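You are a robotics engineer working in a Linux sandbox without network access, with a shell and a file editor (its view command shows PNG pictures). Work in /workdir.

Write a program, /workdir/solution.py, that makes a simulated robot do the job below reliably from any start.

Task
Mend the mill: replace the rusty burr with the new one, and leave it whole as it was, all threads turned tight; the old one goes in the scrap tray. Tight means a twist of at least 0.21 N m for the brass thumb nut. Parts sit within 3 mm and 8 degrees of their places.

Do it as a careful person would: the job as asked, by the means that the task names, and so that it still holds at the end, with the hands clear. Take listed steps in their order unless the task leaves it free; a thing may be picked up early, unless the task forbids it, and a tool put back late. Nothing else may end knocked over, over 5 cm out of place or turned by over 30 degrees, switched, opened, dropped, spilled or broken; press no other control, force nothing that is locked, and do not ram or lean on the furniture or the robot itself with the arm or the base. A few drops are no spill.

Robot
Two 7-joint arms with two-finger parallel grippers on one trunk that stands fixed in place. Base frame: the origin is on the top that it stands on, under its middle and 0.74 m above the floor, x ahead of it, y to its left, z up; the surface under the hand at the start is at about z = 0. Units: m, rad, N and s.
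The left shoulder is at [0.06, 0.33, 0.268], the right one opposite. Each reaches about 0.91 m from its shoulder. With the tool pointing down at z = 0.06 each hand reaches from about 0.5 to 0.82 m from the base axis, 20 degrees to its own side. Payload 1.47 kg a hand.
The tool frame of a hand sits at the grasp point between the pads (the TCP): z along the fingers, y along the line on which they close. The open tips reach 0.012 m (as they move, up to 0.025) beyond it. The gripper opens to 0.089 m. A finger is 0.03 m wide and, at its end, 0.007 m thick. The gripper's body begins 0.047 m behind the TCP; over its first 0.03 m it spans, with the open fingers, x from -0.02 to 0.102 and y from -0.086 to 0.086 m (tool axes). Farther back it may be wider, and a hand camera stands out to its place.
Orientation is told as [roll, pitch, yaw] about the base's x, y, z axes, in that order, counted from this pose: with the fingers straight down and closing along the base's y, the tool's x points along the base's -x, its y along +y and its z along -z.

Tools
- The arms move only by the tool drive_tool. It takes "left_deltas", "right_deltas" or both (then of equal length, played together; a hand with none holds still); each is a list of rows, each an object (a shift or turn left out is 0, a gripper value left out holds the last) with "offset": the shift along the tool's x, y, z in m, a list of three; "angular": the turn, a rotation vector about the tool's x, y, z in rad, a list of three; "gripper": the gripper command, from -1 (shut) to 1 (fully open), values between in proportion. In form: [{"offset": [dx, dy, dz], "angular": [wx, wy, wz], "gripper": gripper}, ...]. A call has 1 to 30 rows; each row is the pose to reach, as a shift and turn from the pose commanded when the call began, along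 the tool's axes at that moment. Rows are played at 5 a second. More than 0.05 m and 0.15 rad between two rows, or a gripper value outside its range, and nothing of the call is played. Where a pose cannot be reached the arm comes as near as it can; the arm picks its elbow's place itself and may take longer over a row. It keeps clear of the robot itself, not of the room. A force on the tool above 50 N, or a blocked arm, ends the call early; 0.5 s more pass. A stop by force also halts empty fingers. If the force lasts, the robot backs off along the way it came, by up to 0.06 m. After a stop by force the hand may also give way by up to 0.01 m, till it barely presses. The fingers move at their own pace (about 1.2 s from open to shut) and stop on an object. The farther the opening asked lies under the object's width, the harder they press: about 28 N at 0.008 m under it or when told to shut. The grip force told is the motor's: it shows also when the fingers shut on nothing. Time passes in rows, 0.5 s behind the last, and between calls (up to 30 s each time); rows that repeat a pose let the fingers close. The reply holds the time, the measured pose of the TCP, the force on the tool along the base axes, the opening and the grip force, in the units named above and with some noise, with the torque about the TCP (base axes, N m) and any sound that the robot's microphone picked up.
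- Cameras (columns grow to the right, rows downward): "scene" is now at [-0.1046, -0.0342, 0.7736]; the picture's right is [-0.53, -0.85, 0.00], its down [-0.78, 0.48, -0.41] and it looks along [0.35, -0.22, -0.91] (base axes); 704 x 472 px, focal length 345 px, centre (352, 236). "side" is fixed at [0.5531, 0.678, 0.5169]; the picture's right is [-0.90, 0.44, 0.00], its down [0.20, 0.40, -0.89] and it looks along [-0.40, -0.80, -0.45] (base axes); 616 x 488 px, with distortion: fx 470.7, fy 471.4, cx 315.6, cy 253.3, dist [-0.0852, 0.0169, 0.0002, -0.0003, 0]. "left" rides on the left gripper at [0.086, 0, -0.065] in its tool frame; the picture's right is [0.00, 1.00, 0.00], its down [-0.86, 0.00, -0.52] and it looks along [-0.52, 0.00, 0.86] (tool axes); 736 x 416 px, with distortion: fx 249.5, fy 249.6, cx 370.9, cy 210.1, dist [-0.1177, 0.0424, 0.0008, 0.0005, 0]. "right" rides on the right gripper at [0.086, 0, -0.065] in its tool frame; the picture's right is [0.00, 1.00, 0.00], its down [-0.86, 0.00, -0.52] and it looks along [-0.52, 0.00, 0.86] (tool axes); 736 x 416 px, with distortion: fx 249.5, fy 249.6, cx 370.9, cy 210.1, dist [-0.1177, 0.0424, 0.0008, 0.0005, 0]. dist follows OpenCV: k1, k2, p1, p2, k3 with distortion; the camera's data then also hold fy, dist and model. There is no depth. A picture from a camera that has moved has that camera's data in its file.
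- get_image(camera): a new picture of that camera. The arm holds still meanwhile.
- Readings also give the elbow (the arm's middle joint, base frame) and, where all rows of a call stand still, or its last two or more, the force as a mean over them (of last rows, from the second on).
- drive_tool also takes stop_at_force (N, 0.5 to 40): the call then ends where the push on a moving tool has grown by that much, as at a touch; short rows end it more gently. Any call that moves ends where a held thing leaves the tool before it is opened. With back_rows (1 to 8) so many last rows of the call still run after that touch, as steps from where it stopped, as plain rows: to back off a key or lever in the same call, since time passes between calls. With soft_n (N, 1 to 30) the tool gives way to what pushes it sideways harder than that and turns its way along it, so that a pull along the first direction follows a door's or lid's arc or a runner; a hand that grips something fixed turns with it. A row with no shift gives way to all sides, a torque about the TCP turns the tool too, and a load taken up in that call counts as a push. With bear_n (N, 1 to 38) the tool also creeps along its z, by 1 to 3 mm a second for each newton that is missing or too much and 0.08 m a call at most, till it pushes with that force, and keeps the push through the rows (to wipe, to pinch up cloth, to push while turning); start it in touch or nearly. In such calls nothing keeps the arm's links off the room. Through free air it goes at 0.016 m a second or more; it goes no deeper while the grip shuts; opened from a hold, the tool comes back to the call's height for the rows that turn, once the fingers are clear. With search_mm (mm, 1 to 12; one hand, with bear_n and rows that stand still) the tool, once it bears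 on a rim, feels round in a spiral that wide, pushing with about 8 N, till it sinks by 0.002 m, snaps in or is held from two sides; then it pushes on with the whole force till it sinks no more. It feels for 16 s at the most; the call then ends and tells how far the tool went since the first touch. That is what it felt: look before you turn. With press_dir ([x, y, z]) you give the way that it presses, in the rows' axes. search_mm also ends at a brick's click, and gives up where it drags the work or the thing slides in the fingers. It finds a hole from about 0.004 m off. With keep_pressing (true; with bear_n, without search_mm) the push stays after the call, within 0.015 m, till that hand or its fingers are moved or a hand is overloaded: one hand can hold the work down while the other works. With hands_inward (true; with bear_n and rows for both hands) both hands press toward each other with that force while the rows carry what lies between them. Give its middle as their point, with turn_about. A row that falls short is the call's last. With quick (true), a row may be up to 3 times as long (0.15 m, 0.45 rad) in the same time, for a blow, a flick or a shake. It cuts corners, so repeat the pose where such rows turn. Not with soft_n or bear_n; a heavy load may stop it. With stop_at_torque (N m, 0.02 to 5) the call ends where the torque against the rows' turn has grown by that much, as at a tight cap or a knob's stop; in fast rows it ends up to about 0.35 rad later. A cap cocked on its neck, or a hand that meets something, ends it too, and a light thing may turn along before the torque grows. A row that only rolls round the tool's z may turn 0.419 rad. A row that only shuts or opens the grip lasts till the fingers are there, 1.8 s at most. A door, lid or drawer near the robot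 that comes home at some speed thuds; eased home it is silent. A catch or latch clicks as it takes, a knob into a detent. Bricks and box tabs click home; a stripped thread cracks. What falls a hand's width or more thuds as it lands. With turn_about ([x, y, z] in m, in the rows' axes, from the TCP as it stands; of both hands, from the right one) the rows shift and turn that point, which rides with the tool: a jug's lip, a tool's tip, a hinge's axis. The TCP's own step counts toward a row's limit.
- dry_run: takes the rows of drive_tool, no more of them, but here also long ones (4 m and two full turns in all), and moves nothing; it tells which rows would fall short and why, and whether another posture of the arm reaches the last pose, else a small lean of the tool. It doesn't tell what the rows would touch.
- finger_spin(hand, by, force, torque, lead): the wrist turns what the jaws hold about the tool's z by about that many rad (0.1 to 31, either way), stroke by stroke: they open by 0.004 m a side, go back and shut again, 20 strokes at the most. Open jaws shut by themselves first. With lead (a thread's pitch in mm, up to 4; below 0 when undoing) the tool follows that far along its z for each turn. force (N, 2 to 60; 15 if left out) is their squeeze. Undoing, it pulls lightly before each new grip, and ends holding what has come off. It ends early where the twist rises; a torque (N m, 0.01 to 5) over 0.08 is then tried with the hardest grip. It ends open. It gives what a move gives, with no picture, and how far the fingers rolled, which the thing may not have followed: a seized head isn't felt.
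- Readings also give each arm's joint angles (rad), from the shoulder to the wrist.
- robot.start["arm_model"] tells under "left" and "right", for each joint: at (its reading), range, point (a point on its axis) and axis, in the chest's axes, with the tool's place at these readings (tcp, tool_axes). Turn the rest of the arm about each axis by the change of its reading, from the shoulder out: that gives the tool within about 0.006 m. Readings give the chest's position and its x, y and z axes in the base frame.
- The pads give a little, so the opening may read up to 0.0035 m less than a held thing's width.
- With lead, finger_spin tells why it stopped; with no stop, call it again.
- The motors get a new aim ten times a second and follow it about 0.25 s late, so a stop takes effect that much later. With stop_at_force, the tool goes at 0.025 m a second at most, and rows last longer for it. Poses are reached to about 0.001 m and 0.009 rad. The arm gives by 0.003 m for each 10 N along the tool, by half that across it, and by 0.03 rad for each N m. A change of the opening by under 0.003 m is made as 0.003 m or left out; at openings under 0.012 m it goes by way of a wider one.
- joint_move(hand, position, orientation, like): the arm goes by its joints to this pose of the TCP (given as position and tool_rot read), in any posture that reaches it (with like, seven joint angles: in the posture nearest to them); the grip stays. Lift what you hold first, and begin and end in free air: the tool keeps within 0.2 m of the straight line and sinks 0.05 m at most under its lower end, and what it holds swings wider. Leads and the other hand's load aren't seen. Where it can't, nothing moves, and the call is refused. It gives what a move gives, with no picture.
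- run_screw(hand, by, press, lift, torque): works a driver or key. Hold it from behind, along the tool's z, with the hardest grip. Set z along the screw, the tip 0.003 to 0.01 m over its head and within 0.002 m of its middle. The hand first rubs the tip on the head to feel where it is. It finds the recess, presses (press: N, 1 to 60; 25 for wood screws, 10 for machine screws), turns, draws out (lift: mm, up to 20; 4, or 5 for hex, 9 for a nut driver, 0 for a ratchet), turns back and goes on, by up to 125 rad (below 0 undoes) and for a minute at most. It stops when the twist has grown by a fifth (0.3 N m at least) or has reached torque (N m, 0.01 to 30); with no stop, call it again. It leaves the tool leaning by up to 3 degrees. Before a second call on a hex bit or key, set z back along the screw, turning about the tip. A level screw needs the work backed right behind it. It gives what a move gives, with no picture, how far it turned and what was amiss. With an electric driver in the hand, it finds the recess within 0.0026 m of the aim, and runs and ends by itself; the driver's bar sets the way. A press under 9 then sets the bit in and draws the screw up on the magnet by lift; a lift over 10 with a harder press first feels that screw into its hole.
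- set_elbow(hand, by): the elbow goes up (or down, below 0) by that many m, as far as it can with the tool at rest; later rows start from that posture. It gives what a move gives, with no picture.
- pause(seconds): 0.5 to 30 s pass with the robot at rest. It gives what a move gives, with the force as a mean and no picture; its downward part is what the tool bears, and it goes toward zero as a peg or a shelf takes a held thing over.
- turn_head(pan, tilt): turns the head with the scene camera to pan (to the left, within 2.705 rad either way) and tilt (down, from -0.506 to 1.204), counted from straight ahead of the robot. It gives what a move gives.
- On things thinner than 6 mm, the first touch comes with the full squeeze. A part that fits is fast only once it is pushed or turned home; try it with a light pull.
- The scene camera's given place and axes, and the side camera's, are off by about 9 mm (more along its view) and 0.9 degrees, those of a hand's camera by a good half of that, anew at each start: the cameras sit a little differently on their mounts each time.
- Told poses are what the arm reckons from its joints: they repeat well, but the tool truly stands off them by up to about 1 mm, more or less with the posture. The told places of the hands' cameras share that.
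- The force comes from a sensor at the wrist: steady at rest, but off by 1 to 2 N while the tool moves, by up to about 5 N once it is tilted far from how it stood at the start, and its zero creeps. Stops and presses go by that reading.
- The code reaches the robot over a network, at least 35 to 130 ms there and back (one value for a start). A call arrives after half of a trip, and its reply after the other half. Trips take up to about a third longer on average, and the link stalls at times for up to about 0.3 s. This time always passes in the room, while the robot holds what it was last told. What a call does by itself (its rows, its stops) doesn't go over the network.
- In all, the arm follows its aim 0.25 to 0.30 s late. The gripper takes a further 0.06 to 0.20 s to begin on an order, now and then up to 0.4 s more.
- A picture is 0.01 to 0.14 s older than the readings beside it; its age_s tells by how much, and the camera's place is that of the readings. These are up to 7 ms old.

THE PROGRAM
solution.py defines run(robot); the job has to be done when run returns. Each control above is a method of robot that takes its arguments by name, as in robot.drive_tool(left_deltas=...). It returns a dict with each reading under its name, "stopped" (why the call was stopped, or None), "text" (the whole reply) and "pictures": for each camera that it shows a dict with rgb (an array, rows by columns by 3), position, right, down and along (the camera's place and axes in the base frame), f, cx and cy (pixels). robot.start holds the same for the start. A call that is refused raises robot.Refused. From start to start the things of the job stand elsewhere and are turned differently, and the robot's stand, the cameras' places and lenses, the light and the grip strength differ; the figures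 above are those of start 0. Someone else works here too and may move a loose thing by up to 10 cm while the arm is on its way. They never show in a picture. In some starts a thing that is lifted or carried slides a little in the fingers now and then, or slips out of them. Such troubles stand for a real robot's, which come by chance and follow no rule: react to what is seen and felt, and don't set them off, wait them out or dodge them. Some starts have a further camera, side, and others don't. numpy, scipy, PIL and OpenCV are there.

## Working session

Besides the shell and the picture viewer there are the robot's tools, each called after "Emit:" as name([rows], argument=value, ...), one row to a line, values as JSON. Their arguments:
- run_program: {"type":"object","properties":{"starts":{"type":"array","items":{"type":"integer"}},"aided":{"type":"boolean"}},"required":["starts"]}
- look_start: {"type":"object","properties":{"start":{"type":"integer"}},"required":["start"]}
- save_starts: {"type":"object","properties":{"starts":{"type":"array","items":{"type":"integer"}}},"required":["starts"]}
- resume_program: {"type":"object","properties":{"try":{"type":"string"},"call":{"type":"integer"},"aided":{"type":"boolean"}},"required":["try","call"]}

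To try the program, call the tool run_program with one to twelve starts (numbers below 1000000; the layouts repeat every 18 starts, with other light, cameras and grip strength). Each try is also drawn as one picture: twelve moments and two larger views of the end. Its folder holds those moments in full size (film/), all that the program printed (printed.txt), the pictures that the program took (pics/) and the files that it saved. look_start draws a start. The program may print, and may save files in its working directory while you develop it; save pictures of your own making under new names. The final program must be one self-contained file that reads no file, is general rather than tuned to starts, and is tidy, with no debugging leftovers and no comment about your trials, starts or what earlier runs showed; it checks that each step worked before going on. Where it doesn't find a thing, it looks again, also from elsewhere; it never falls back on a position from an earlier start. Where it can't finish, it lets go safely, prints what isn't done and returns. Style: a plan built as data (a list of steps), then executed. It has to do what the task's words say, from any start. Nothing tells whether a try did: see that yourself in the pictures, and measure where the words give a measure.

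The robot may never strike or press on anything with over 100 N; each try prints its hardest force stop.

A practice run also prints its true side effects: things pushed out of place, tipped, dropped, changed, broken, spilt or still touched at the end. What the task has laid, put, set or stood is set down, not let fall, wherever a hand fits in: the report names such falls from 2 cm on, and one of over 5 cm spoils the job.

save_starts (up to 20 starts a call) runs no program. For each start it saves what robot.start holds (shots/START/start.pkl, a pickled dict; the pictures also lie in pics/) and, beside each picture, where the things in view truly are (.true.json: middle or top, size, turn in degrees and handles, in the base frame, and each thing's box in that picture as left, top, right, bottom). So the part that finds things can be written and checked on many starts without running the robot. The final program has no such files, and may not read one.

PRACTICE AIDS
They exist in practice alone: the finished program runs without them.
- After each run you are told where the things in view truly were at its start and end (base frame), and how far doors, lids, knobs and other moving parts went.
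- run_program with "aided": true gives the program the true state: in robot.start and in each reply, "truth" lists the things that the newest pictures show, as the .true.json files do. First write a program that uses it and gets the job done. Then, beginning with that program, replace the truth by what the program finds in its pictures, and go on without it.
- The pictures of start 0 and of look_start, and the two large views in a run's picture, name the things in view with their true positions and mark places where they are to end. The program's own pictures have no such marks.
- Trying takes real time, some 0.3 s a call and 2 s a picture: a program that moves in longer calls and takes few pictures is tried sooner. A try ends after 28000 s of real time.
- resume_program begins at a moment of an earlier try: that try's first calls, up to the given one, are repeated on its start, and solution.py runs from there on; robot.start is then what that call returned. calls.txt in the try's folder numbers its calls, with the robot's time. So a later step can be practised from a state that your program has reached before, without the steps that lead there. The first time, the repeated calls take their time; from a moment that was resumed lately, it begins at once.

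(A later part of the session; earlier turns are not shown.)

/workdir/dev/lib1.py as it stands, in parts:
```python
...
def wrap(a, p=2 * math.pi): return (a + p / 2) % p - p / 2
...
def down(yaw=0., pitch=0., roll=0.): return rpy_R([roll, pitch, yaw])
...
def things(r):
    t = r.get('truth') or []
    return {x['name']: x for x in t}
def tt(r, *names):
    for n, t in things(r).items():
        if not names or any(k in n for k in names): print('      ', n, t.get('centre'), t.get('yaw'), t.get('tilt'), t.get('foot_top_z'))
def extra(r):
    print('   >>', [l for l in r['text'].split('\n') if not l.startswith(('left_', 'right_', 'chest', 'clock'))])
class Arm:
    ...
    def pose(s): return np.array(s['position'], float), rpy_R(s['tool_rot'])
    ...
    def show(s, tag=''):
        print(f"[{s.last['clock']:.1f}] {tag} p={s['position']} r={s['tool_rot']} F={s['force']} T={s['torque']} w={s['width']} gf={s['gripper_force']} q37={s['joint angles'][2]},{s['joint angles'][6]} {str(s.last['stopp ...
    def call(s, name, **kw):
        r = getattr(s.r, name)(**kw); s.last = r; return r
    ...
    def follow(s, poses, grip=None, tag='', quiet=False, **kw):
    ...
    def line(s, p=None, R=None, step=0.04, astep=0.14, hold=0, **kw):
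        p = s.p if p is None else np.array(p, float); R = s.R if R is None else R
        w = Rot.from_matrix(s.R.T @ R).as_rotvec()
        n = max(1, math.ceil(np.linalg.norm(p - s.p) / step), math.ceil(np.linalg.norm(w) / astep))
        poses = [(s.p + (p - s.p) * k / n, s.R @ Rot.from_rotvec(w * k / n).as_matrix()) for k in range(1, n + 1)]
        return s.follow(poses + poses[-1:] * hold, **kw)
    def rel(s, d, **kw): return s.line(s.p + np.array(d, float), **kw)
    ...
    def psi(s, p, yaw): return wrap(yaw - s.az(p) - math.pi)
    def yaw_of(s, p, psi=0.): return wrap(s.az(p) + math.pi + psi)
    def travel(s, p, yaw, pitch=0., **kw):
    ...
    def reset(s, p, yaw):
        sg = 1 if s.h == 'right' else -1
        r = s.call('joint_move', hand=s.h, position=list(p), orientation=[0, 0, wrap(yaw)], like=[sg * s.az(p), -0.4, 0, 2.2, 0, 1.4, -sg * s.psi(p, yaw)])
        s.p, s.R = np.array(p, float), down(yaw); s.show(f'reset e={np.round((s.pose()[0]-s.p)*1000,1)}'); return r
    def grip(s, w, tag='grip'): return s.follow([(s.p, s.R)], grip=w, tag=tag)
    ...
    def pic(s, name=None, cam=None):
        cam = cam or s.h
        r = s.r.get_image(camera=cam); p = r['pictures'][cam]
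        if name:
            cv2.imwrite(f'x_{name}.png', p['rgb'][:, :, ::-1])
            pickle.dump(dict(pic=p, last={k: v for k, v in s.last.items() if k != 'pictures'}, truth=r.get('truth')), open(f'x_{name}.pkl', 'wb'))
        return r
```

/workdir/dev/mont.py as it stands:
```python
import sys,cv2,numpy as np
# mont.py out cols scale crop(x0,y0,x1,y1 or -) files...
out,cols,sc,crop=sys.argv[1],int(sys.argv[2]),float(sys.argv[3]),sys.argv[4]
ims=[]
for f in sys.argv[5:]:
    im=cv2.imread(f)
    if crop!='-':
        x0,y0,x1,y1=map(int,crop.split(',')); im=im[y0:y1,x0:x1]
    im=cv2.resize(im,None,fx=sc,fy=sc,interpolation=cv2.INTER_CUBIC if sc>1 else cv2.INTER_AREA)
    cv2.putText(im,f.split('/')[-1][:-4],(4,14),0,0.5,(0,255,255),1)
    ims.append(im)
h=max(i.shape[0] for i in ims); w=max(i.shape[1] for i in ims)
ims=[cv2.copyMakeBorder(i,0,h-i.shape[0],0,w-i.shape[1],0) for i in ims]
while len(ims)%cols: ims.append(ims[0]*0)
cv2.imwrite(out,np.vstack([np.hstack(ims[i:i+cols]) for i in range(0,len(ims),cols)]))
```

View /workdir/v/m.png

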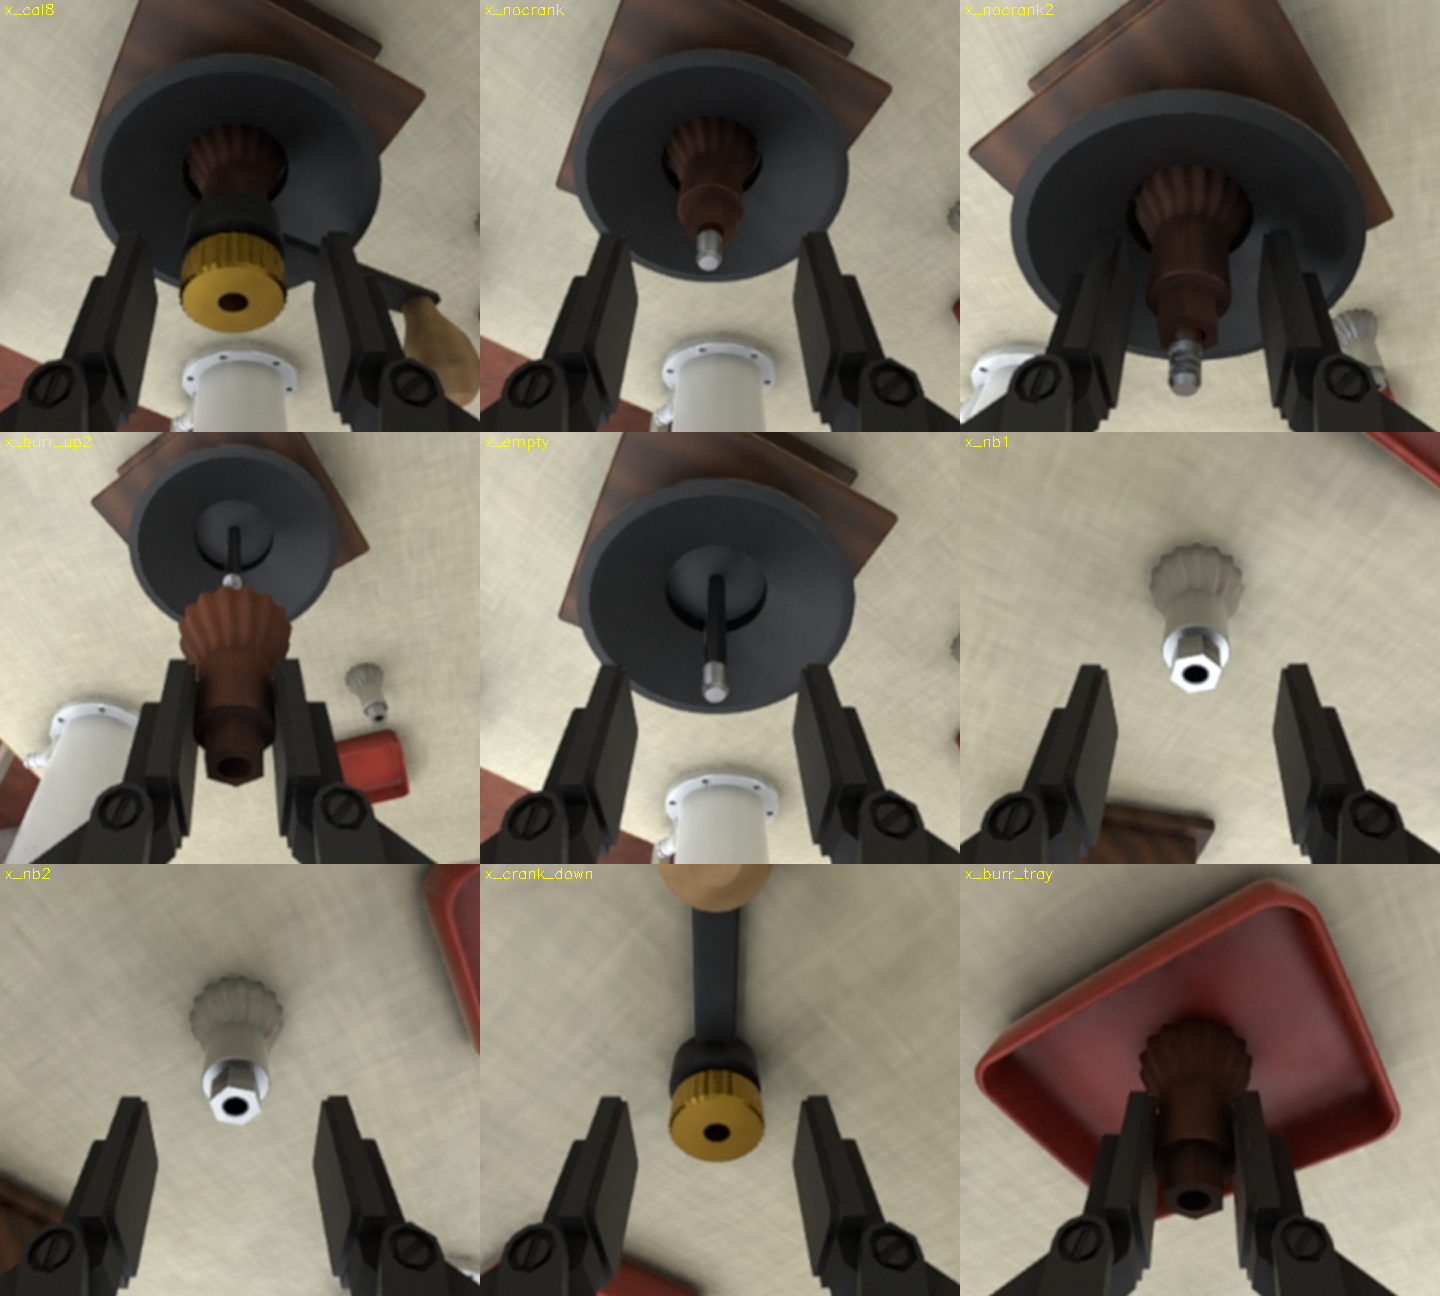

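```bash
cd /workdir; cat >> dev/lib1.py <<'EOF'
    def roll(s, by, dz=0., astep=0.4, grip=None, tag='roll', **kw):
        n = max(1, math.ceil(abs(by) / astep))
        left = n
        while left:
            m = min(left, 30); left -= m
            rows = [dict(offset=[0, 0, -dz * k / n], angular=[0, 0, -by * k / n]) for k in range(1, m + 1)]
            r = s.call('drive_tool', **{s.h + '_deltas': rows}, **kw)
            p0, R0_ = s.p, s.R
            s.p = s.p + s.R @ np.array(rows[-1]['offset']); s.R = s.R @ Rot.from_rotvec(rows[-1]['angular']).as_matrix()
            ang = Rot.from_matrix(s.R.T @ s.pose()[1]).as_rotvec()
            if r['stopped'] or abs(ang[2]) > 0.02:
                s.R = s.R @ Rot.from_rotvec([0, 0, ang[2]]).as_matrix(); s.p[2] = s.pose()[0][2]; break
            if 'bear_n' in kw: s.p[2] = s.pose()[0][2]
        s.show(tag + f' e={np.round((s.pose()[0]-s.p)*1000,1)}'); return r
    def touch(s, dz, f=3, step=0.003, tag='touch'):
        p, R = s.p.copy(), s.R
        r = s.rel([0, 0, dz], step=step, stop_at_force=f, tag=tag)
        if r['stopped']: s.p[:2] = p[:2]; s.R = R
        return bool(r['stopped'])
EOF
cat > dev/e7.py <<'EOF'
def run(robot):
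    a = Arm(robot, 'right'); l = Arm(robot, 'left')
    T = things(robot.start)
    m = np.array(T['coffee mill']['centre'][:2]); yaw = math.radians(T['coffee mill']['yaw'])
    l.reset([0.3, 0.5, 0.42], l.yaw_of([0.3, 0.5], 0))
    a.reset([0.36, -0.25, 0.36], a.yaw_of([0.36, -0.25]))
    M = lambda z: [m[0], m[1], z]
    a.travel(M(0.24), a.yaw_of(m, -2.7), grip=0.042)
    a.line(M(0.18))
    tot = 0; P = 0.00125
    for i in range(10):
        a.grip(0.0)
        if i == 0:
            a.roll(0.2, astep=0.02); a.roll(5.2, P * 5.2 / 6.283)
        else: a.roll(5.4, P * 5.4 / 6.283)
        tot += 5.4
        if tot > 30:
            z = a.p[2]
            held = a.touch(0.005, 4, 0.002, 'pull')
            tt(a.pic(), 'nut', 'mill')
            if not held: break
            a.line(M(z), quiet=True)
        a.grip(0.04); a.roll(-5.4)
    a.rel([0, 0, 0.03]); a.pic('nut_up')
    a.rel([0, 0, 0.03])
    N = np.array([0.45, -0.25])
    a.travel([*N, 0.24], a.yaw_of(N)); a.line([*N, 0.035])
    a.touch(-0.02); tt(a.pic('nut_touch'), 'nut')
    a.grip(0.05); a.rel([0, 0, 0.03]); tt(a.pic('nut_down'), 'nut')
    a.line([*N, 0.24])
    cy = yaw + math.pi if abs(a.psi(m, yaw + math.pi)) < 2.2 else yaw
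    a.travel(M(0.24), cy); a.line(M(0.2)); a.pic('nonut')
    a.line(M(0.167))
    a.grip(0.0); tt(a.pic('crank_grip'), 'crank', 'rusty')
    a.touch(0.03, 10, 0.005)
    a.rel([0, 0, 0.04]); tt(a.pic('crank_up2'), 'crank', 'rusty')
    C = np.array([0.52, -0.42])
    a.travel([*C, 0.24], a.yaw_of(C, 1.0)); a.line([*C, 0.045]); a.pic('crank_low')
    a.touch(-0.03); tt(a.pic('crank_touch'), 'crank')
    a.grip(0.05); a.rel([0, 0, 0.03]); tt(a.pic('crank_down'), 'crank')
    a.line([*C, 0.24])
    a.travel(M(0.24), a.yaw_of(m), grip=0.04); a.line(M(0.15))
    a.grip(0.0); a.touch(0.08, 10, 0.01)
    a.rel([0, 0, 0.02])
    S = np.array(T['scrap tray']['centre'][:2])
    a.travel([*S, 0.25], a.yaw_of(S)); a.line([*S, 0.07])
    a.touch(-0.03)
    a.grip(0.05); a.line([*S, 0.25])
    B = np.array(T['new burr']['centre'][:2]); by = math.radians(T['new burr']['yaw'])
    gy = a.yaw_of(B)
    a.travel([*B, 0.25], gy); a.line([*B, 0.056]); a.pic('nb_pre')
    a.grip(0.0); tt(a.pic('nb_grip'), 'new')
    a.line([*B, 0.25]); a.pic('nb_up')
    my = a.yaw_of(m); my += wrap(yaw - by + gy - my, math.pi / 3)
    a.travel(M(0.25), my); tt(a.pic('nb_over'), 'new', 'coffee')
    a.line(M(0.228)); tt(a.pic('nb_over2'), 'new', 'coffee')
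    print('CALL A')
    a.touch(-0.09, 4, 0.004); tt(a.pic('nb_in'), 'new', 'coffee')
    if a.p[2] > 0.16:
        r = a.follow([(a.p, a.R)] * 3, bear_n=5, search_mm=3); extra(r)
        a.touch(-0.09, 4, 0.004); tt(a.pic('nb_in2'), 'new', 'coffee')
    if a.p[2] > 0.16: return
    a.grip(0.045); a.line(M(0.19)); tt(a.pic('nb_seated'), 'new', 'coffee'); a.line(M(0.24))
    a.travel([*C, 0.24], a.yaw_of(C, 1.0), grip=0.05); a.line([*C, 0.08]); r = a.pic('crank_find'); tt(r, 'crank')
    a.line([*C, 0.027]); a.grip(0); tt(a.pic('crank_grip2'), 'crank')
    a.line([*C, 0.24]); a.travel(M(0.24), cy); tt(a.pic('crank_over'), 'crank', 'coffee')
    a.line(M(0.2)); tt(a.pic('crank_over2'), 'crank', 'coffee')
    a.touch(-0.04, 4, 0.003); tt(a.pic('crank_in'), 'crank', 'new', 'coffee')
    if a.p[2] > 0.171:
        r = a.follow([(a.p, a.R)] * 3, bear_n=5, search_mm=3); extra(r); tt(a.pic('crank_in2'), 'crank', 'new', 'coffee')
    if a.p[2] > 0.171: return
    a.grip(0.05); a.line(M(0.2)); tt(a.pic('crank_seated'), 'crank', 'new'); a.line(M(0.24))
    a.travel([*N, 0.24], a.yaw_of(N), grip=0.045); a.line([*N, 0.07]); r = a.pic('nut_find'); tt(r, 'nut')
    N = things(r)['brass thumb nut']['centre'][:2]
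    a.line([*N, 0.027]); a.grip(0); a.pic('nut_grip2')
    a.line([*N, 0.24]); a.travel(M(0.24), a.yaw_of(m, 2.7)); tt(a.pic('nut_over'), 'nut', 'coffee')
    a.line(M(0.21)); tt(a.pic('nut_over2'), 'nut', 'coffee')
    a.line(M(0.197))
    a.touch(-0.02, 3, 0.002); tt(a.pic('nut_on'), 'nut', 'coffee')
EOF
cat dev/lib1.py dev/e7.py > solution.py
```

```text
(no output)
```

Emit:
run_program(starts=[7], aided=true)

```text
start 7: the program ran to its end; ended at 208 s after 127 calls; force stops 0; side effects: cm nut is still touched; picture: runs/008_start7/film.png
truly, at the start (base frame, m): coffee mill middle [0.309, -0.104, 0.083], turned -75.0 degrees; new burr middle [0.368, -0.341, 0.029], turned 75.0 degrees; mill crank middle [0.318, -0.141, 0.161], turned -75.0 degrees; brass thumb nut middle [0.309, -0.104, 0.162], turned -75.0 degrees; rusty burr middle [0.309, -0.104, 0.123], turned -75.0 degrees; scrap top [0.34, -0.49, 0.004], turned -90.0 degrees; scrap tray middle [0.34, -0.49, 0.013], turned -90.0 degrees; leaflet middle [0.588, 0.157, 0.133], turned -104.0 degrees
truly, at the end (base frame, m): coffee mill middle [0.309, -0.104, 0.083], turned -75.0 degrees; new burr middle [0.309, -0.104, 0.123], turned 100.0 degrees; mill crank middle [0.316, -0.143, 0.159], turned -80.0 degrees; brass thumb nut middle [0.31, -0.103, 0.173], turned -64.0 degrees; rusty burr middle [0.34, -0.491, 0.033], turned -142.0 degrees; scrap top [0.34, -0.49, 0.004], turned -90.0 degrees; leaflet middle [0.588, 0.157, 0.133], turned -104.0 degrees; scrap tray middle [0.34, -0.49, 0.013], turned -90.0 degrees
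 [0.14, 0.182]
[186.2] grip e=[0.1 0.1 0. ] p=[0.3089, -0.1034, 0.1666] r=[0.002, 0.0, 1.829] F=[0.1, 0.3, -0.3] T=[-0.04, 0.01, 0.01] w=0.0497 gf=0.1 q37=0.578,1.812 
[187.1]  e=[ 0.4 -0.1  0.3] p=[0.3094, -0.1041, 0.2003] r=[-0.002, 0.0, 1.829] F=[0.0, 0.4, 0.2] T=[-0.06, 0.0, 0.0] w=0.0497 gf=0.1 q37=0.545,1.803 
       new burr [0.309, -0.103, 0.123] 100.0 0 [0.094, 0.151]
       mill crank [0.316, -0.143, 0.159] -80.0 5 [0.133, 0.184]
[188.1]  e=[0.  0.  0.1] p=[0.309, -0.104, 0.2401] r=[0.0, 0.0, 1.829] F=[0.2, 0.5, -0.3] T=[-0.07, 0.01, -0.01] w=0.0497 gf=0.0 q37=0.511,1.799 
[191.2]  e=[0.  0.2 0.5] p=[0.45, -0.2498, 0.2405] r=[0.0, 0.0, -2.937] F=[0.0, -0.1, -0.3] T=[0.02, -0.01, 0.0] w=0.0447 gf=0.0 q37=0.038,-0.01 
[192.9]  e=[0.2 0.  0.4] p=[0.4502, -0.25, 0.0704] r=[0.002, 0.0, -2.941] F=[0.5, 0.0, 0.0] T=[0.0, 0.06, 0.0] w=0.0447 gf=0.0 q37=0.047,0.007 
       brass thumb nut [0.45, -0.25, 0.009] 111.0 0 [0.0, 0.017]
[194.3]  e=[ 0.7 -0.1  0.3] p=[0.4507, -0.2501, 0.0273] r=[0.002, 0.0, -2.941] F=[0.0, 0.0, -0.2] T=[0.0, 0.0, 0.0] w=0.0447 gf=0.1 q37=0.044,0.017 
[195.8] grip e=[0.5 0.  0.3] p=[0.4505, -0.25, 0.0273] r=[0.002, 0.0, -2.941] F=[0.1, 0.1, 0.4] T=[-0.02, 0.02, 0.0] w=0.0296 gf=27.7 q37=0.044,0.017 
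[197.8]  e=[0.  0.5 0.8] p=[0.45, -0.2495, 0.2408] r=[0.002, 0.0, -2.941] F=[0.3, 0.3, -0.9] T=[-0.04, 0.02, 0.0] w=0.0296 gf=27.8 q37=0.049,-0.007 
[204.2]  e=[ 0.1  0.6 -0.2] p=[0.3091, -0.1034, 0.2398] r=[-0.004, -0.004, 0.297] F=[0.1, 0.1, -0.6] T=[-0.01, 0.01, 0.01] w=0.0296 gf=28.4 q37=-0.068,-2.665 
       coffee mill [0.309, -0.104, 0.083] -75.0 0 [0.0, 0.165]
       brass thumb nut [0.309, -0.103, 0.221] -64.0 0 [0.213, 0.23]
[205.2]  e=[ 0.3  0.4 -0.4] p=[0.3093, -0.1036, 0.2096] r=[-0.004, -0.002, 0.293] F=[-0.3, 0.2, -1.2] T=[-0.03, -0.04, -0.01] w=0.0296 gf=28.4 q37=-0.072,-2.663 
       coffee mill [0.309, -0.104, 0.083] -75.0 0 [0.0, 0.165]
       brass thumb nut [0.309, -0.104, 0.191] -64.0 0 [0.182, 0.199]
[206.3]  e=[ 0.1  0.4 -0.4] p=[0.3091, -0.1036, 0.1966] r=[-0.004, -0.002, 0.295] F=[-0.2, 0.2, -0.6] T=[-0.04, -0.03, 0.0] w=0.0296 gf=28.1 q37=-0.073,-2.663 
[208.1] touch e=[-0.1  0.4 13.7] p=[0.3089, -0.1036, 0.1907] r=[-0.004, 0.0, 0.295] F=[-2.8, -1.6, -0.9] T=[0.01, 0.06, 0.0] w=0.0296 gf=28.1 q37=-0.073,-2.663 stopped in row 5 (right hand): the force on the tool changed by as muc
       coffee mill [0.309, -0.104, 0.083] -75.0 0 [0.0, 0.165]
       brass thumb nut [0.31, -0.103, 0.173] -64.0 0 [0.164, 0.182]
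```

```bash
cd /workdir; cat > dev/pr.sh <<'EOF'
#!/bin/bash
# compact print
sed -e 's/, /,/g' -e 's/gf=[0-9.]* //' -e 's/stopped in row/S/' -e 's/ (right hand): the/:/' "$1" | cut -c1-${3:-175} | sed -n "${2:-1,\$}p"
EOF
chmod +x dev/pr.sh; dev/pr.sh runs/008_start7/printed.txt 3,62 135
```

```text
[11.5]  e=[ 0.1 -0.1 -0.1] p=[0.3091,-0.1041,0.2399] r=[0.0,0.005,1.175] F=[0.1,-0.5,0.0] T=[0.07,0.01,0.0] w=0.0416 q37=0.726,2.313 
[12.6]  e=[ 0.  -0.8 -0.7] p=[0.309,-0.1048,0.1793] r=[0.0,0.003,1.178] F=[0.2,-0.1,-0.3] T=[0.0,0.03,0.0] w=0.0416 q37=0.812,2.309 
[14.1] grip e=[-0.6 -0.4 -0.2] p=[0.3084,-0.1044,0.1798] r=[0.0,0.003,1.18] F=[-2.5,0.3,0.9] T=[0.04,0.06,0.0] w=0.0296 q37=0.81,2.307 
[16.8] roll e=[-0.4 -0.4 -0.2] p=[0.3086,-0.1044,0.1798] r=[0.002,0.003,1.377] F=[-3.1,-1.2,1.2] T=[-0.01,0.09,-0.01] w=0.0296 q37=0.77
[20.0] roll e=[-1.3  0.  -0.1] p=[0.3077,-0.104,0.1809] r=[0.002,0.003,0.298] F=[-4.6,0.2,2.2] T=[0.02,-0.01,-0.03] w=0.0296 q37=-0.115
[21.7] grip e=[-1.3  0.  -0.1] p=[0.3077,-0.104,0.1809] r=[0.002,0.004,0.302] F=[0.0,-0.1,0.1] T=[0.02,0.0,0.0] w=0.0395 q37=-0.115,-2.
[25.2] roll e=[-0.4  0.  -0.2] p=[0.3086,-0.104,0.1808] r=[0.0,0.0,1.176] F=[0.1,-0.4,0.5] T=[0.06,0.01,0.0] w=0.0395 q37=0.78,2.328 
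[26.7] grip e=[-0.7  0.1 -0.1] p=[0.3083,-0.1039,0.1809] r=[0.0,0.0,1.18] F=[-1.0,0.4,0.5] T=[0.03,0.04,0.01] w=0.0291 q37=0.778,2.327 
[30.1] roll e=[-0.8  0.3 -0.2] p=[0.3082,-0.1037,0.1819] r=[0.0,0.003,0.306] F=[-4.2,0.7,2.0] T=[0.09,0.0,-0.03] w=0.0291 q37=-0.138,-2
[31.9] grip e=[-0.9  0.3 -0.3] p=[0.3081,-0.1037,0.1818] r=[0.0,0.004,0.309] F=[0.1,-0.2,0.2] T=[0.03,0.01,0.0] w=0.04 q37=-0.136,-2.65
[35.4] roll e=[ 0.2 -0.5 -0. ] p=[0.3092,-0.1045,0.1821] r=[-0.002,-0.001,1.173] F=[0.2,-0.3,0.2] T=[0.04,0.03,0.0] w=0.04 q37=0.763,2.
[36.6] grip e=[-0.8  0.  -0. ] p=[0.3082,-0.104,0.1821] r=[0.002,0.0,1.175] F=[-2.2,0.7,0.5] T=[0.01,0.07,0.0] w=0.0299 q37=0.761,2.34 
[40.1] roll e=[-0.9  0.2 -0.1] p=[0.3081,-0.1038,0.1831] r=[0.0,0.004,0.3] F=[-4.5,0.9,1.8] T=[0.11,-0.01,-0.03] w=0.0299 q37=-0.148,-2
[41.8] grip e=[-0.9  0.2 -0.2] p=[0.3081,-0.1038,0.183] r=[0.0,0.004,0.304] F=[0.0,-0.2,0.0] T=[0.03,-0.01,0.0] w=0.04 q37=-0.147,-2.64
[45.2] roll e=[ 0.3 -0.1 -0.2] p=[0.3093,-0.1041,0.183] r=[0.0,-0.002,1.171] F=[0.0,-0.1,0.2] T=[0.02,0.01,0.0] w=0.04 q37=0.754,2.349 
[46.5] grip e=[-0.7  0.1 -0.4] p=[0.3083,-0.1039,0.1828] r=[0.002,0.0,1.178] F=[-2.5,0.7,0.6] T=[0.06,0.02,0.02] w=0.0296 q37=0.752,2.3
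[50.0] roll e=[-0.9  0.4 -0.3] p=[0.3081,-0.1036,0.184] r=[0.002,0.002,0.299] F=[-1.9,2.5,0.8] T=[0.05,-0.03,-0.03] w=0.0296 q37=-0.155
[51.3] grip e=[-0.2  0.4  0.3] p=[0.3088,-0.1036,0.1846] r=[0.002,0.002,0.299] F=[0.3,-0.4,-0.2] T=[0.06,0.03,0.0] w=0.0395 q37=-0.155,
[54.8] roll e=[-0.2  0.2  0.1] p=[0.3088,-0.1038,0.1844] r=[-0.002,-0.002,1.175] F=[0.3,-0.3,0.1] T=[0.04,0.05,0.0] w=0.0395 q37=0.745,
[56.3] grip e=[-0.6  0.4  0.4] p=[0.3084,-0.1036,0.1847] r=[0.0,-0.004,1.178] F=[-2.4,1.0,0.8] T=[0.0,0.05,0.01] w=0.0291 q37=0.742,2.3
[59.8] roll e=[-0.6  0.4  0.4] p=[0.3084,-0.1036,0.1857] r=[0.002,-0.001,0.302] F=[-1.4,2.4,0.5] T=[0.07,0.02,-0.03] w=0.0291 q37=-0.16
[61.1] grip e=[-0.2 -0.7  0.3] p=[0.3088,-0.1047,0.1856] r=[0.002,-0.002,0.293] F=[0.0,-0.5,0.1] T=[0.08,0.0,0.0] w=0.04 q37=-0.161,-2.
[64.6] roll e=[-0.3  0.5  0.1] p=[0.3087,-0.1035,0.1854] r=[0.0,-0.004,1.175] F=[0.2,-0.3,0.1] T=[0.05,0.02,0.0] w=0.0403 q37=0.742,2.3
[66.1] grip e=[-0.5  0.6  0.2] p=[0.3085,-0.1034,0.1855] r=[0.002,-0.004,1.178] F=[-1.4,0.4,0.1] T=[0.05,0.05,0.0] w=0.0296 q37=0.74,2.
[69.6] roll e=[-0.5  0.5 -0.1] p=[0.3085,-0.1035,0.1863] r=[0.002,-0.002,0.293] F=[-1.5,2.9,0.5] T=[0.06,0.03,-0.03] w=0.0296 q37=-0.16
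[70.8] pull e=[-0.5  0.5 -5.1] p=[0.3085,-0.1035,0.1863] r=[0.002,-0.002,0.293] F=[-0.2,0.8,0.1] T=[0.04,-0.01,0.02] w=0.0296 q37=-0.16
       coffee mill [0.309,-0.104,0.083] -75.0 0 [0.0,0.165]
       mill crank [0.319,-0.143,0.158] -75.0 6 [0.131,0.185]
       brass thumb nut [0.309,-0.104,0.169] -16.0 0 [0.16,0.177]
[73.1] grip e=[ 0.3 -0.6 -0.1] p=[0.3093,-0.1046,0.1863] r=[0.002,-0.002,0.293] F=[0.2,-0.1,0.2] T=[0.01,0.02,0.0] w=0.04 q37=-0.162,-2
[76.7] roll e=[-0.4  0.4 -0.1] p=[0.3086,-0.1036,0.1863] r=[0.002,0.002,1.178] F=[-0.1,-0.2,0.3] T=[0.04,-0.03,0.0] w=0.04 q37=0.74,2.3
[78.0] grip e=[-0.6  0.5 -0.1] p=[0.3084,-0.1035,0.1863] r=[0.002,0.002,1.175] F=[-1.0,0.4,0.3] T=[0.03,0.03,-0.01] w=0.0296 q37=0.74,2
[81.4] roll e=[-0.1  0.2 -0.1] p=[0.3089,-0.1038,0.1874] r=[0.004,0.002,0.302] F=[-0.7,1.3,0.6] T=[0.04,0.01,0.0] w=0.0296 q37=-0.171,-
[82.7] pull e=[-0.3  0.2  0.2] p=[0.3087,-0.1038,0.1927] r=[0.002,0.0,0.298] F=[0.1,-0.2,-0.7] T=[0.02,0.0,0.0] w=0.0296 q37=-0.168,-2.
       coffee mill [0.309,-0.104,0.083] -75.0 0 [0.0,0.165]
       mill crank [0.319,-0.143,0.158] -75.0 6 [0.131,0.185]
       brass thumb nut [0.309,-0.104,0.175] -67.0 0 [0.167,0.184]
[83.7]  e=[-0.5 -0.3  0.6] p=[0.3085,-0.1043,0.2231] r=[0.003,0.0,0.298] F=[0.1,-0.1,-0.7] T=[0.01,0.0,0.0] w=0.0296 q37=-0.161,-2.635 
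[84.8]  e=[-0.4 -0.4  0. ] p=[0.3086,-0.1044,0.2525] r=[0.002,0.002,0.298] F=[0.1,0.0,-0.7] T=[0.01,0.02,0.0] w=0.0296 q37=-0.154,-2.63
[91.2]  e=[0.4 0.4 0.4] p=[0.4504,-0.2496,0.2404] r=[-0.002,-0.001,-2.938] F=[0.3,-0.1,-0.6] T=[0.01,0.05,0.01] w=0.0296 q37=-0.024,0.0
[93.0]  e=[-0.3 -0.3 -0.8] p=[0.4497,-0.2503,0.0342] r=[-0.002,-0.002,-2.934] F=[-0.1,-0.3,-0.6] T=[0.04,-0.02,0.01] w=0.0296 q37=-0.01
[94.7] touch e=[ 0.4  0.3 10.8] p=[0.4504,-0.2497,0.0258] r=[-0.002,-0.002,-2.934] F=[0.6,0.0,0.0] T=[0.01,0.04,0.0] w=0.0296 q37=-0.01
       brass thumb nut [0.451,-0.25,0.009] 111.0 0 [0.0,0.017]
[96.2] grip e=[ 0.3  0.2 -0.1] p=[0.4503,-0.2498,0.0257] r=[-0.002,-0.002,-2.942] F=[-0.1,-0.1,0.0] T=[0.02,-0.01,0.0] w=0.0497 q37=-0.
[97.0]  e=[-0.5 -0.1  0.3] p=[0.4495,-0.2501,0.0561] r=[0.0,0.0,-2.942] F=[0.0,-0.2,-0.1] T=[0.03,-0.02,0.0] w=0.0497 q37=-0.019,0.0 
       brass thumb nut [0.45,-0.25,0.009] 111.0 0 [0.0,0.017]
[98.9]  e=[-0.5  0.1  0. ] p=[0.4495,-0.2499,0.24] r=[-0.002,0.0,-2.942] F=[0.1,-0.2,0.1] T=[0.03,0.02,0.0] w=0.0497 q37=-0.012,0.005 
[101.9]  e=[-0.1 -0.4 -0.3] p=[0.3089,-0.1044,0.2397] r=[-0.005,0.005,1.831] F=[0.3,-0.1,-0.2] T=[0.01,0.04,0.0] w=0.0497 q37=0.476,1.8
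[102.8]  e=[-0.1 -0.3  0. ] p=[0.3089,-0.1043,0.2] r=[-0.002,0.003,1.834] F=[0.0,-0.1,0.1] T=[0.02,-0.01,0.01] w=0.0497 q37=0.506,1.822
[103.8]  e=[-0.4 -0.1  0.2] p=[0.3086,-0.1041,0.1672] r=[0.0,0.003,1.834] F=[0.2,-0.4,-0.2] T=[0.06,0.03,0.0] w=0.0497 q37=0.538,1.829 
[105.3] grip e=[-0.5  0.   0. ] p=[0.3085,-0.104,0.167] r=[-0.002,0.003,1.834] F=[0.1,0.2,0.3] T=[0.02,0.05,-0.01] w=0.0333 q37=0.538,1
       mill crank [0.319,-0.143,0.158] -75.0 6 [0.131,0.185]
       rusty burr [0.309,-0.104,0.123] -75.0 0 [0.094,0.151]
[107.5] touch e=[0.1 0.2 0.3] p=[0.3091,-0.1038,0.1973] r=[-0.002,0.002,1.834] F=[0.4,0.0,-1.0] T=[0.06,0.06,0.0] w=0.0333 q37=0.51,1.8
[108.8]  e=[-0.8 -0.1  0.1] p=[0.3082,-0.1041,0.2371] r=[-0.002,0.002,1.834] F=[0.4,-0.3,-1.2] T=[0.09,0.06,0.0] w=0.0333 q37=0.48,1.81
       mill crank [0.318,-0.143,0.228] -75.0 6 [0.201,0.255]
       rusty burr [0.309,-0.103,0.123] -75.0 0 [0.094,0.151]
[113.0]  e=[-0.1 -0.6  0.7] p=[0.5199,-0.4206,0.2407] r=[-0.002,0.0,-2.335] F=[0.1,0.0,-1.3] T=[-0.04,0.05,0.0] w=0.0333 q37=-0.197,-1.
[114.7]  e=[0.  0.  0.1] p=[0.52,-0.42,0.0451] r=[0.0,0.0,-2.337] F=[0.5,-0.2,-1.3] T=[-0.01,0.1,0.0] w=0.0333 q37=-0.169,-1.063 
[117.2] touch e=[ 0.5 -0.2 10.7] p=[0.5205,-0.4202,0.0257] r=[-0.002,0.0,-2.337] F=[0.1,-0.4,0.4] T=[0.11,-0.04,0.01] w=0.0333 q37=-0.1
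```

```bash
cd /workdir; dev/pr.sh runs/008_start7/printed.txt 63,112 125 | grep -v 'coffee mill \[0.309,-0.104'; grep -n 'touch\|drive' runs/008_start7/calls.txt | tail -3;  tail -3 runs/008_start7/calls.txt
```

```text
       mill crank [0.547,-0.393,0.021] 46.0 0 [0.0,0.042]
[118.7] grip e=[ 0.5 -0.2 -0.1] p=[0.5205,-0.4202,0.0256] r=[-0.002,0.0,-2.337] F=[0.1,0.0,0.2] T=[0.0,0.01,0.0] w=0.0497 q37
[119.6]  e=[-0.3  0.3  0.1] p=[0.5197,-0.4197,0.0558] r=[0.0,0.0,-2.337] F=[0.2,-0.2,-0.3] T=[0.02,0.02,0.0] w=0.0497 q37=-0.
       mill crank [0.547,-0.393,0.021] 46.0 0 [0.0,0.042]
[121.4]  e=[-0.9 -0.3 -0.4] p=[0.5191,-0.4203,0.2396] r=[0.0,0.0,-2.337] F=[-0.2,0.2,-0.2] T=[-0.02,-0.03,0.01] w=0.0497 q37=
[124.5]  e=[-0.4 -0.5 -0.5] p=[0.3086,-0.1045,0.2395] r=[0.002,-0.001,-2.402] F=[-0.1,-0.1,0.2] T=[0.01,-0.01,0.0] w=0.0395 q
[125.8]  e=[-0.3  0.8 -0.2] p=[0.3087,-0.1032,0.1498] r=[0.0,-0.005,-2.401] F=[0.2,0.3,0.3] T=[-0.04,0.03,-0.01] w=0.0395 q37
[127.3] grip e=[-0.2 -0.2 -0.2] p=[0.3088,-0.1042,0.1498] r=[-0.002,-0.003,-2.401] F=[-0.2,0.4,0.4] T=[-0.01,0.03,0.0] w=0.02
[131.2] touch e=[-0.2 -0.5  0.3] p=[0.3088,-0.1045,0.2303] r=[0.0,-0.003,-2.401] F=[0.3,0.0,-1.8] T=[0.01,0.03,0.0] w=0.0221 
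[132.1]  e=[ 0.  -0.2 -0.1] p=[0.309,-0.1042,0.2499] r=[0.0,-0.003,-2.401] F=[0.3,-0.1,-1.8] T=[0.02,0.03,0.0] w=0.0221 q37=0
[134.9]  e=[-0.5  0.1 -0.4] p=[0.3395,-0.4899,0.2496] r=[0.002,-0.005,2.621] F=[0.1,0.0,-1.5] T=[0.01,0.01,0.0] w=0.0221 q37=
[136.6]  e=[-0.6 -0.2 -0.4] p=[0.3394,-0.4902,0.0696] r=[0.002,-0.002,2.623] F=[0.3,-0.4,-1.9] T=[0.06,0.05,0.0] w=0.0221 q37
[138.3] touch e=[ 0.  -0.3 19.9] p=[0.34,-0.4903,0.0599] r=[0.002,-0.002,2.623] F=[0.1,-0.1,-1.3] T=[0.02,0.01,0.0] w=0.0221 
[139.8] grip e=[ 0.  -0.4  0.1] p=[0.34,-0.4904,0.06] r=[0.002,-0.002,2.623] F=[0.2,-0.2,0.0] T=[0.03,0.02,0.01] w=0.0499 q37
[141.5]  e=[-0.3  0.   0. ] p=[0.3397,-0.49,0.25] r=[0.002,0.0,2.625] F=[-0.2,-0.4,-0.2] T=[0.06,-0.04,0.0] w=0.0499 q37=-0.1
[142.9]  e=[-0.6  1.1 -0.2] p=[0.3674,-0.3399,0.2498] r=[0.0,0.002,3.107] F=[0.1,-0.3,0.1] T=[0.04,0.0,0.01] w=0.0499 q37=-0.
[144.6]  e=[-0.1  0.1 -0.7] p=[0.3679,-0.3409,0.0553] r=[0.002,-0.002,3.105] F=[0.0,-0.5,0.1] T=[0.08,0.0,0.0] w=0.0499 q37=-
[146.5] grip e=[-0.5  0.1  0. ] p=[0.3675,-0.3409,0.056] r=[0.002,0.0,3.107] F=[0.4,0.0,-0.1] T=[0.04,0.03,0.0] w=0.0231 q37=
       new burr [0.368,-0.341,0.029] 75.0 0 [0.0,0.057]
[148.3]  e=[-1.1  0.  -0.7] p=[0.3669,-0.341,0.2493] r=[0.002,0.0,3.107] F=[0.2,-0.1,-2.2] T=[0.01,0.03,0.01] w=0.0224 q37=-0
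[150.7]  e=[-1.2  0.6 -0.7] p=[0.3078,-0.1034,0.2493] r=[0.0,-0.003,-2.651] F=[0.1,-0.1,-2.0] T=[0.02,0.01,0.0] w=0.0224 q37=
       new burr [0.308,-0.104,0.222] 95.0 1 [0.193,0.251]
[151.7]  e=[-0.6 -0.2 -0.8] p=[0.3084,-0.1042,0.2272] r=[0.0,-0.002,-2.653] F=[0.2,-0.2,-2.1] T=[0.03,0.02,0.0] w=0.0224 q37=
       new burr [0.308,-0.104,0.2] 95.0 0 [0.171,0.229]
CALL A
[156.9] touch e=[ 0.1  0.5 12.3] p=[0.3091,-0.1035,0.1503] r=[0.0,-0.002,-2.653] F=[-0.1,-0.2,-1.8] T=[0.02,-0.01,-0.01] w=0.
       new burr [0.309,-0.104,0.123] 95.0 0 [0.094,0.151]
[158.4] grip e=[0.3 0.7 0.2] p=[0.3093,-0.1033,0.1505] r=[0.0,0.0,-2.653] F=[0.0,-0.3,-0.1] T=[0.04,0.0,0.0] w=0.0447 q37=0.4
[159.3]  e=[ 0.1  0.3 -0.2] p=[0.3091,-0.1037,0.1898] r=[0.0,0.0,-2.653] F=[0.0,-0.3,-0.4] T=[0.03,0.0,0.0] w=0.0447 q37=0.38
       new burr [0.309,-0.104,0.123] 95.0 0 [0.094,0.151]
[160.5]  e=[-0.5 -0.1  0. ] p=[0.3085,-0.1041,0.24] r=[0.0,0.0,-2.653] F=[0.1,-0.2,0.0] T=[0.03,0.0,0.0] w=0.0447 q37=0.353,0
[163.7]  e=[-0.2 -0.4 -0.3] p=[0.5198,-0.4204,0.2397] r=[0.0,-0.002,-2.335] F=[-0.1,-0.1,-0.2] T=[0.03,-0.02,0.01] w=0.0499 q
[165.2]  e=[ 0.5 -0.5  0.3] p=[0.5205,-0.4205,0.0803] r=[-0.002,-0.002,-2.335] F=[0.4,-0.2,-0.1] T=[0.03,0.04,0.0] w=0.0499 q
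       mill crank [0.547,-0.393,0.021] 46.0 0 [0.0,0.042]
[166.4]  e=[ 0.3  0.  -0.4] p=[0.5203,-0.42,0.0266] r=[-0.002,-0.002,-2.335] F=[-0.1,-0.2,-0.2] T=[0.03,-0.01,0.0] w=0.0499 q
[168.1] grip e=[-0.1  0.2 -0.4] p=[0.5199,-0.4198,0.0266] r=[-0.002,-0.002,-2.335] F=[0.0,0.2,0.0] T=[0.01,-0.07,0.01] w=0.03
       mill crank [0.547,-0.393,0.021] 45.0 0 [0.0,0.042]
[170.2]  e=[-1.2  0.2  0. ] p=[0.5188,-0.4198,0.24] r=[-0.004,-0.005,-2.335] F=[0.0,0.0,-1.7] T=[-0.04,0.03,0.0] w=0.0333 q37
[174.3]  e=[-0.3 -0.1 -0.3] p=[0.3087,-0.1041,0.2397] r=[-0.003,0.002,1.837] F=[0.0,0.0,-1.4] T=[0.05,0.0,0.0] w=0.0333 q37=0
       mill crank [0.318,-0.141,0.234] -75.0 0 [0.213,0.256]
[175.3]  e=[-0.6 -0.1 -0.4] p=[0.3084,-0.1041,0.1996] r=[-0.004,0.0,1.829] F=[0.0,0.2,-1.4] T=[0.02,0.01,0.0] w=0.0333 q37=0.
       mill crank [0.318,-0.141,0.194] -76.0 0 [0.173,0.215]
[178.2] touch e=[ 0.   0.5 16.6] p=[0.309,-0.1035,0.1766] r=[-0.004,0.0,1.829] F=[0.2,-0.2,0.2] T=[0.03,0.03,0.0] w=0.0333 q3
123:123 205.2 s drive_tool
125:125 206.3 s drive_tool
126:126 208.1 s drive_tool
125 206.3 s drive_tool
126 208.1 s drive_tool
127 208.2 s get_image
```

```bash
cd /workdir; dev/pr.sh runs/008_start7/printed.txt 112,122 330 ; R=runs/008_start7; python3 dev/mont.py v/m.png 3 1.4 200,60,540,400 $R/x_nb_over2.png $R/x_nb_seated.png $R/x_crank_find.png $R/x_crank_over2.png $R/x_crank_in.png $R/x_crank_seated.png $R/x_nut_find.png $R/x_nut_over2.png $R/x_nut_on.png
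```

```text
       coffee mill [0.309,-0.104,0.083] -75.0 0 [0.0,0.165]
       new burr [0.309,-0.103,0.123] 95.0 0 [0.094,0.151]
       mill crank [0.318,-0.141,0.171] -76.0 0 [0.15,0.192]
[184.7]  e=[ -0.2   0.5 -10. ] p=[0.3088,-0.1035,0.1666] r=[0.002,0.0,1.829] F=[-0.5,-0.1,0.2] T=[0.01,0.0,0.0] w=0.0333 q37=0.579,1.812 S 3 (right hand): it sank and bears again,or is held fro
   >> ["right joints allow a turn about the tool's z of: [1.745,-5.236]",'the right tool went since the first touch: [-0.0002,0.0001,-0.0098]','S 3 (right hand): it sank and bears again,or is held from two sides; the commanded pose is now the measured one']
       coffee mill [0.309,-0.104,0.083] -75.0 0 [0.0,0.165]
       new burr [0.309,-0.103,0.123] 100.0 0 [0.094,0.151]
       mill crank [0.318,-0.141,0.161] -76.0 0 [0.14,0.182]
[186.2] grip e=[0.1 0.1 0. ] p=[0.3089,-0.1034,0.1666] r=[0.002,0.0,1.829] F=[0.1,0.3,-0.3] T=[-0.04,0.01,0.01] w=0.0497 q37=0.578,1.812 
[187.1]  e=[ 0.4 -0.1  0.3] p=[0.3094,-0.1041,0.2003] r=[-0.002,0.0,1.829] F=[0.0,0.4,0.2] T=[-0.06,0.0,0.0] w=0.0497 q37=0.545,1.803 
       new burr [0.309,-0.103,0.123] 100.0 0 [0.094,0.151]
```

View /workdir/v/m.png

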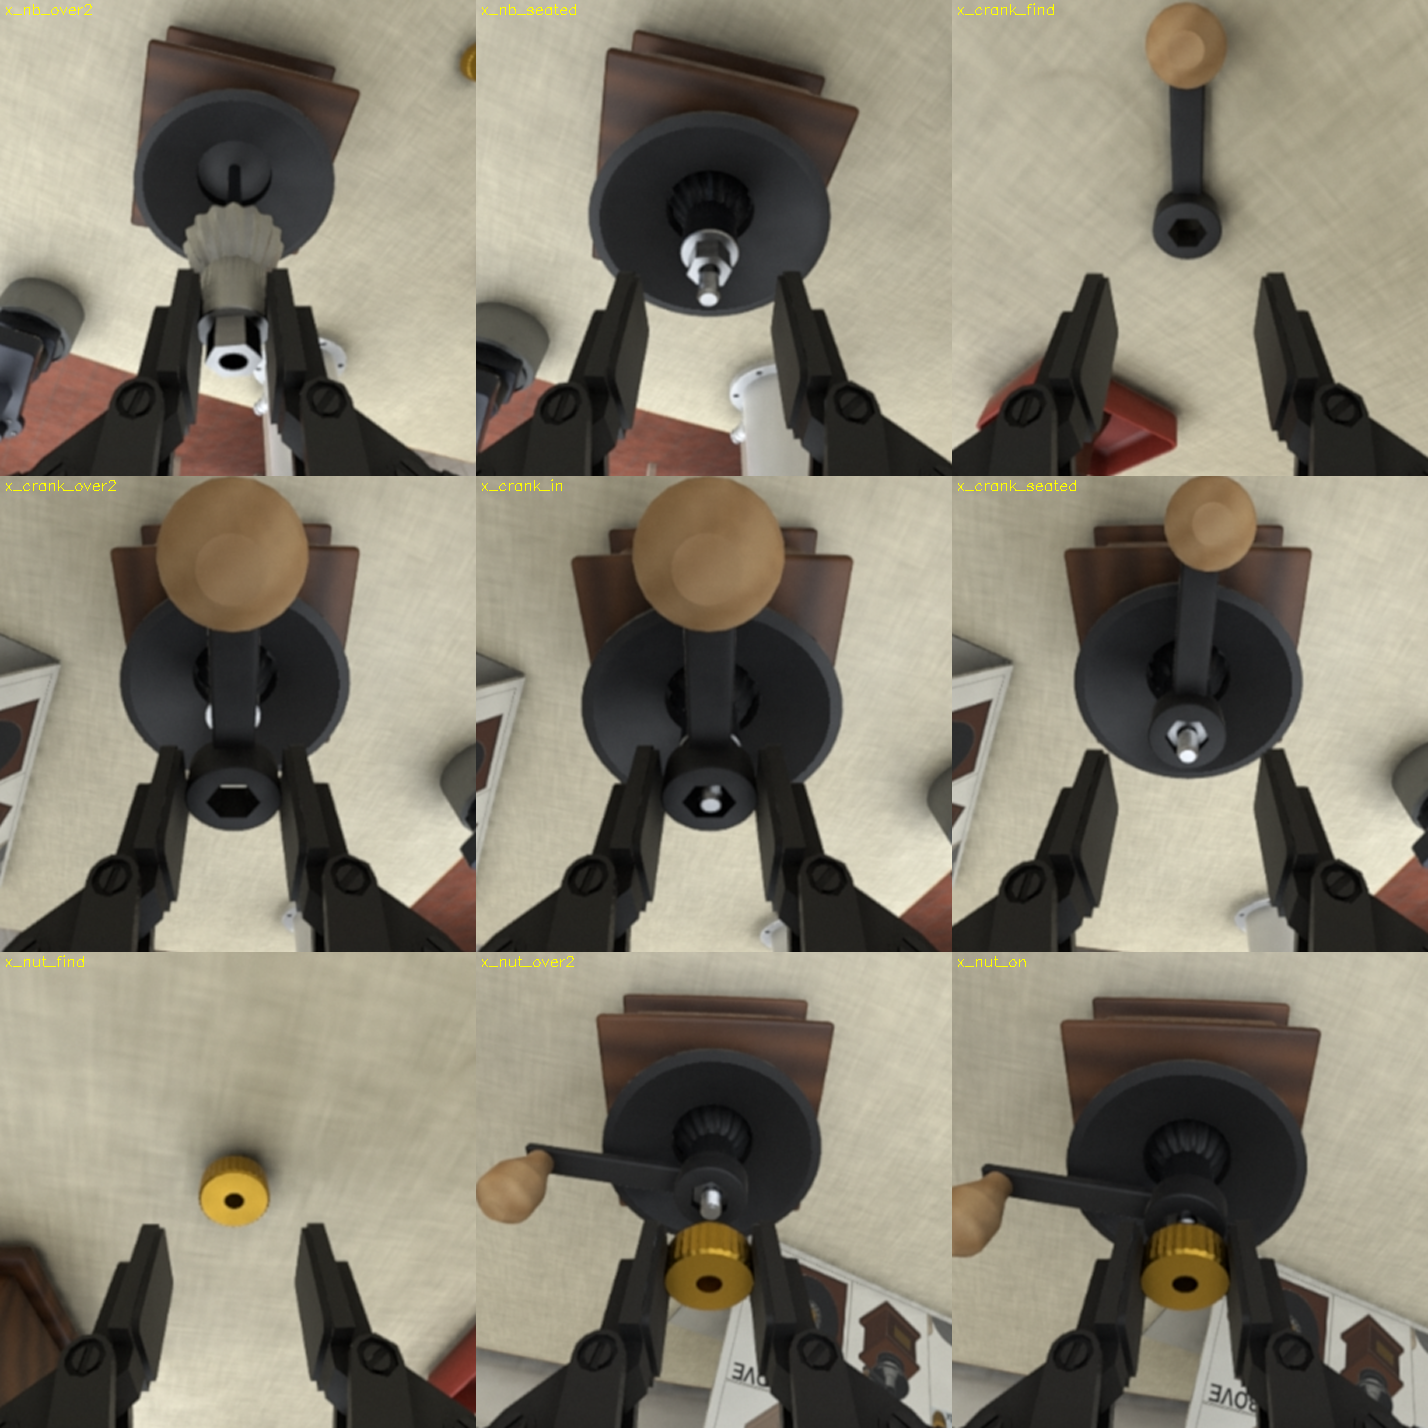

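```bash
cd /workdir; cat > dev/e8.py <<'EOF'
def run(robot):
    a = Arm(robot, 'right')
    a.R = down(0.295); m = a.p[:2].copy(); P = 0.00125
    M = lambda z: [m[0], m[1], z]
    a.follow([(a.p, a.R)] * 5, bear_n=3, tag='bear'); a.R = down(0.295); a.p[:2] = m
    tt(a.pic(), 'nut')
    r = a.roll(-5.4, astep=0.3, bear_n=3); tt(a.pic(), 'nut', 'mill')
    z = a.p[2]
    held = a.touch(0.004, 4, 0.002, 'pull'); tt(a.pic(), 'nut')
    a.line(M(z))
    for i in range(5):
        a.grip(0.04); a.roll(5.4); a.grip(0)
        r = a.roll(-5.4, -P * 5.4 / 6.283, stop_at_torque=0.1)
        tt(a.pic(), 'nut', 'crank')
        if r['stopped']: return
    a.grip(0.04); a.roll(5.4); a.grip(0)
    r = a.roll(-5.4, -P * 5.4 / 6.283, astep=0.1, stop_at_torque=0.1)
    tt(a.pic(), 'nut', 'crank')
    if not r['stopped']:
        a.grip(0.04); a.roll(5.4); a.grip(0)
        r = a.roll(-5.4, -P * 5.4 / 6.283, astep=0.1, stop_at_torque=0.1)
        tt(a.pic(), 'nut', 'crank')
    print('SEAT')
    for i in range(14):
        a.roll(-0.03, astep=0.01)
        if i % 4 == 3: tt(a.pic(), 'nut', 'mill')
        if abs(a['torque'][2]) > 0.33: break
EOF
cat dev/lib1.py dev/e8.py > solution.py
```

```text
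(no output)
```

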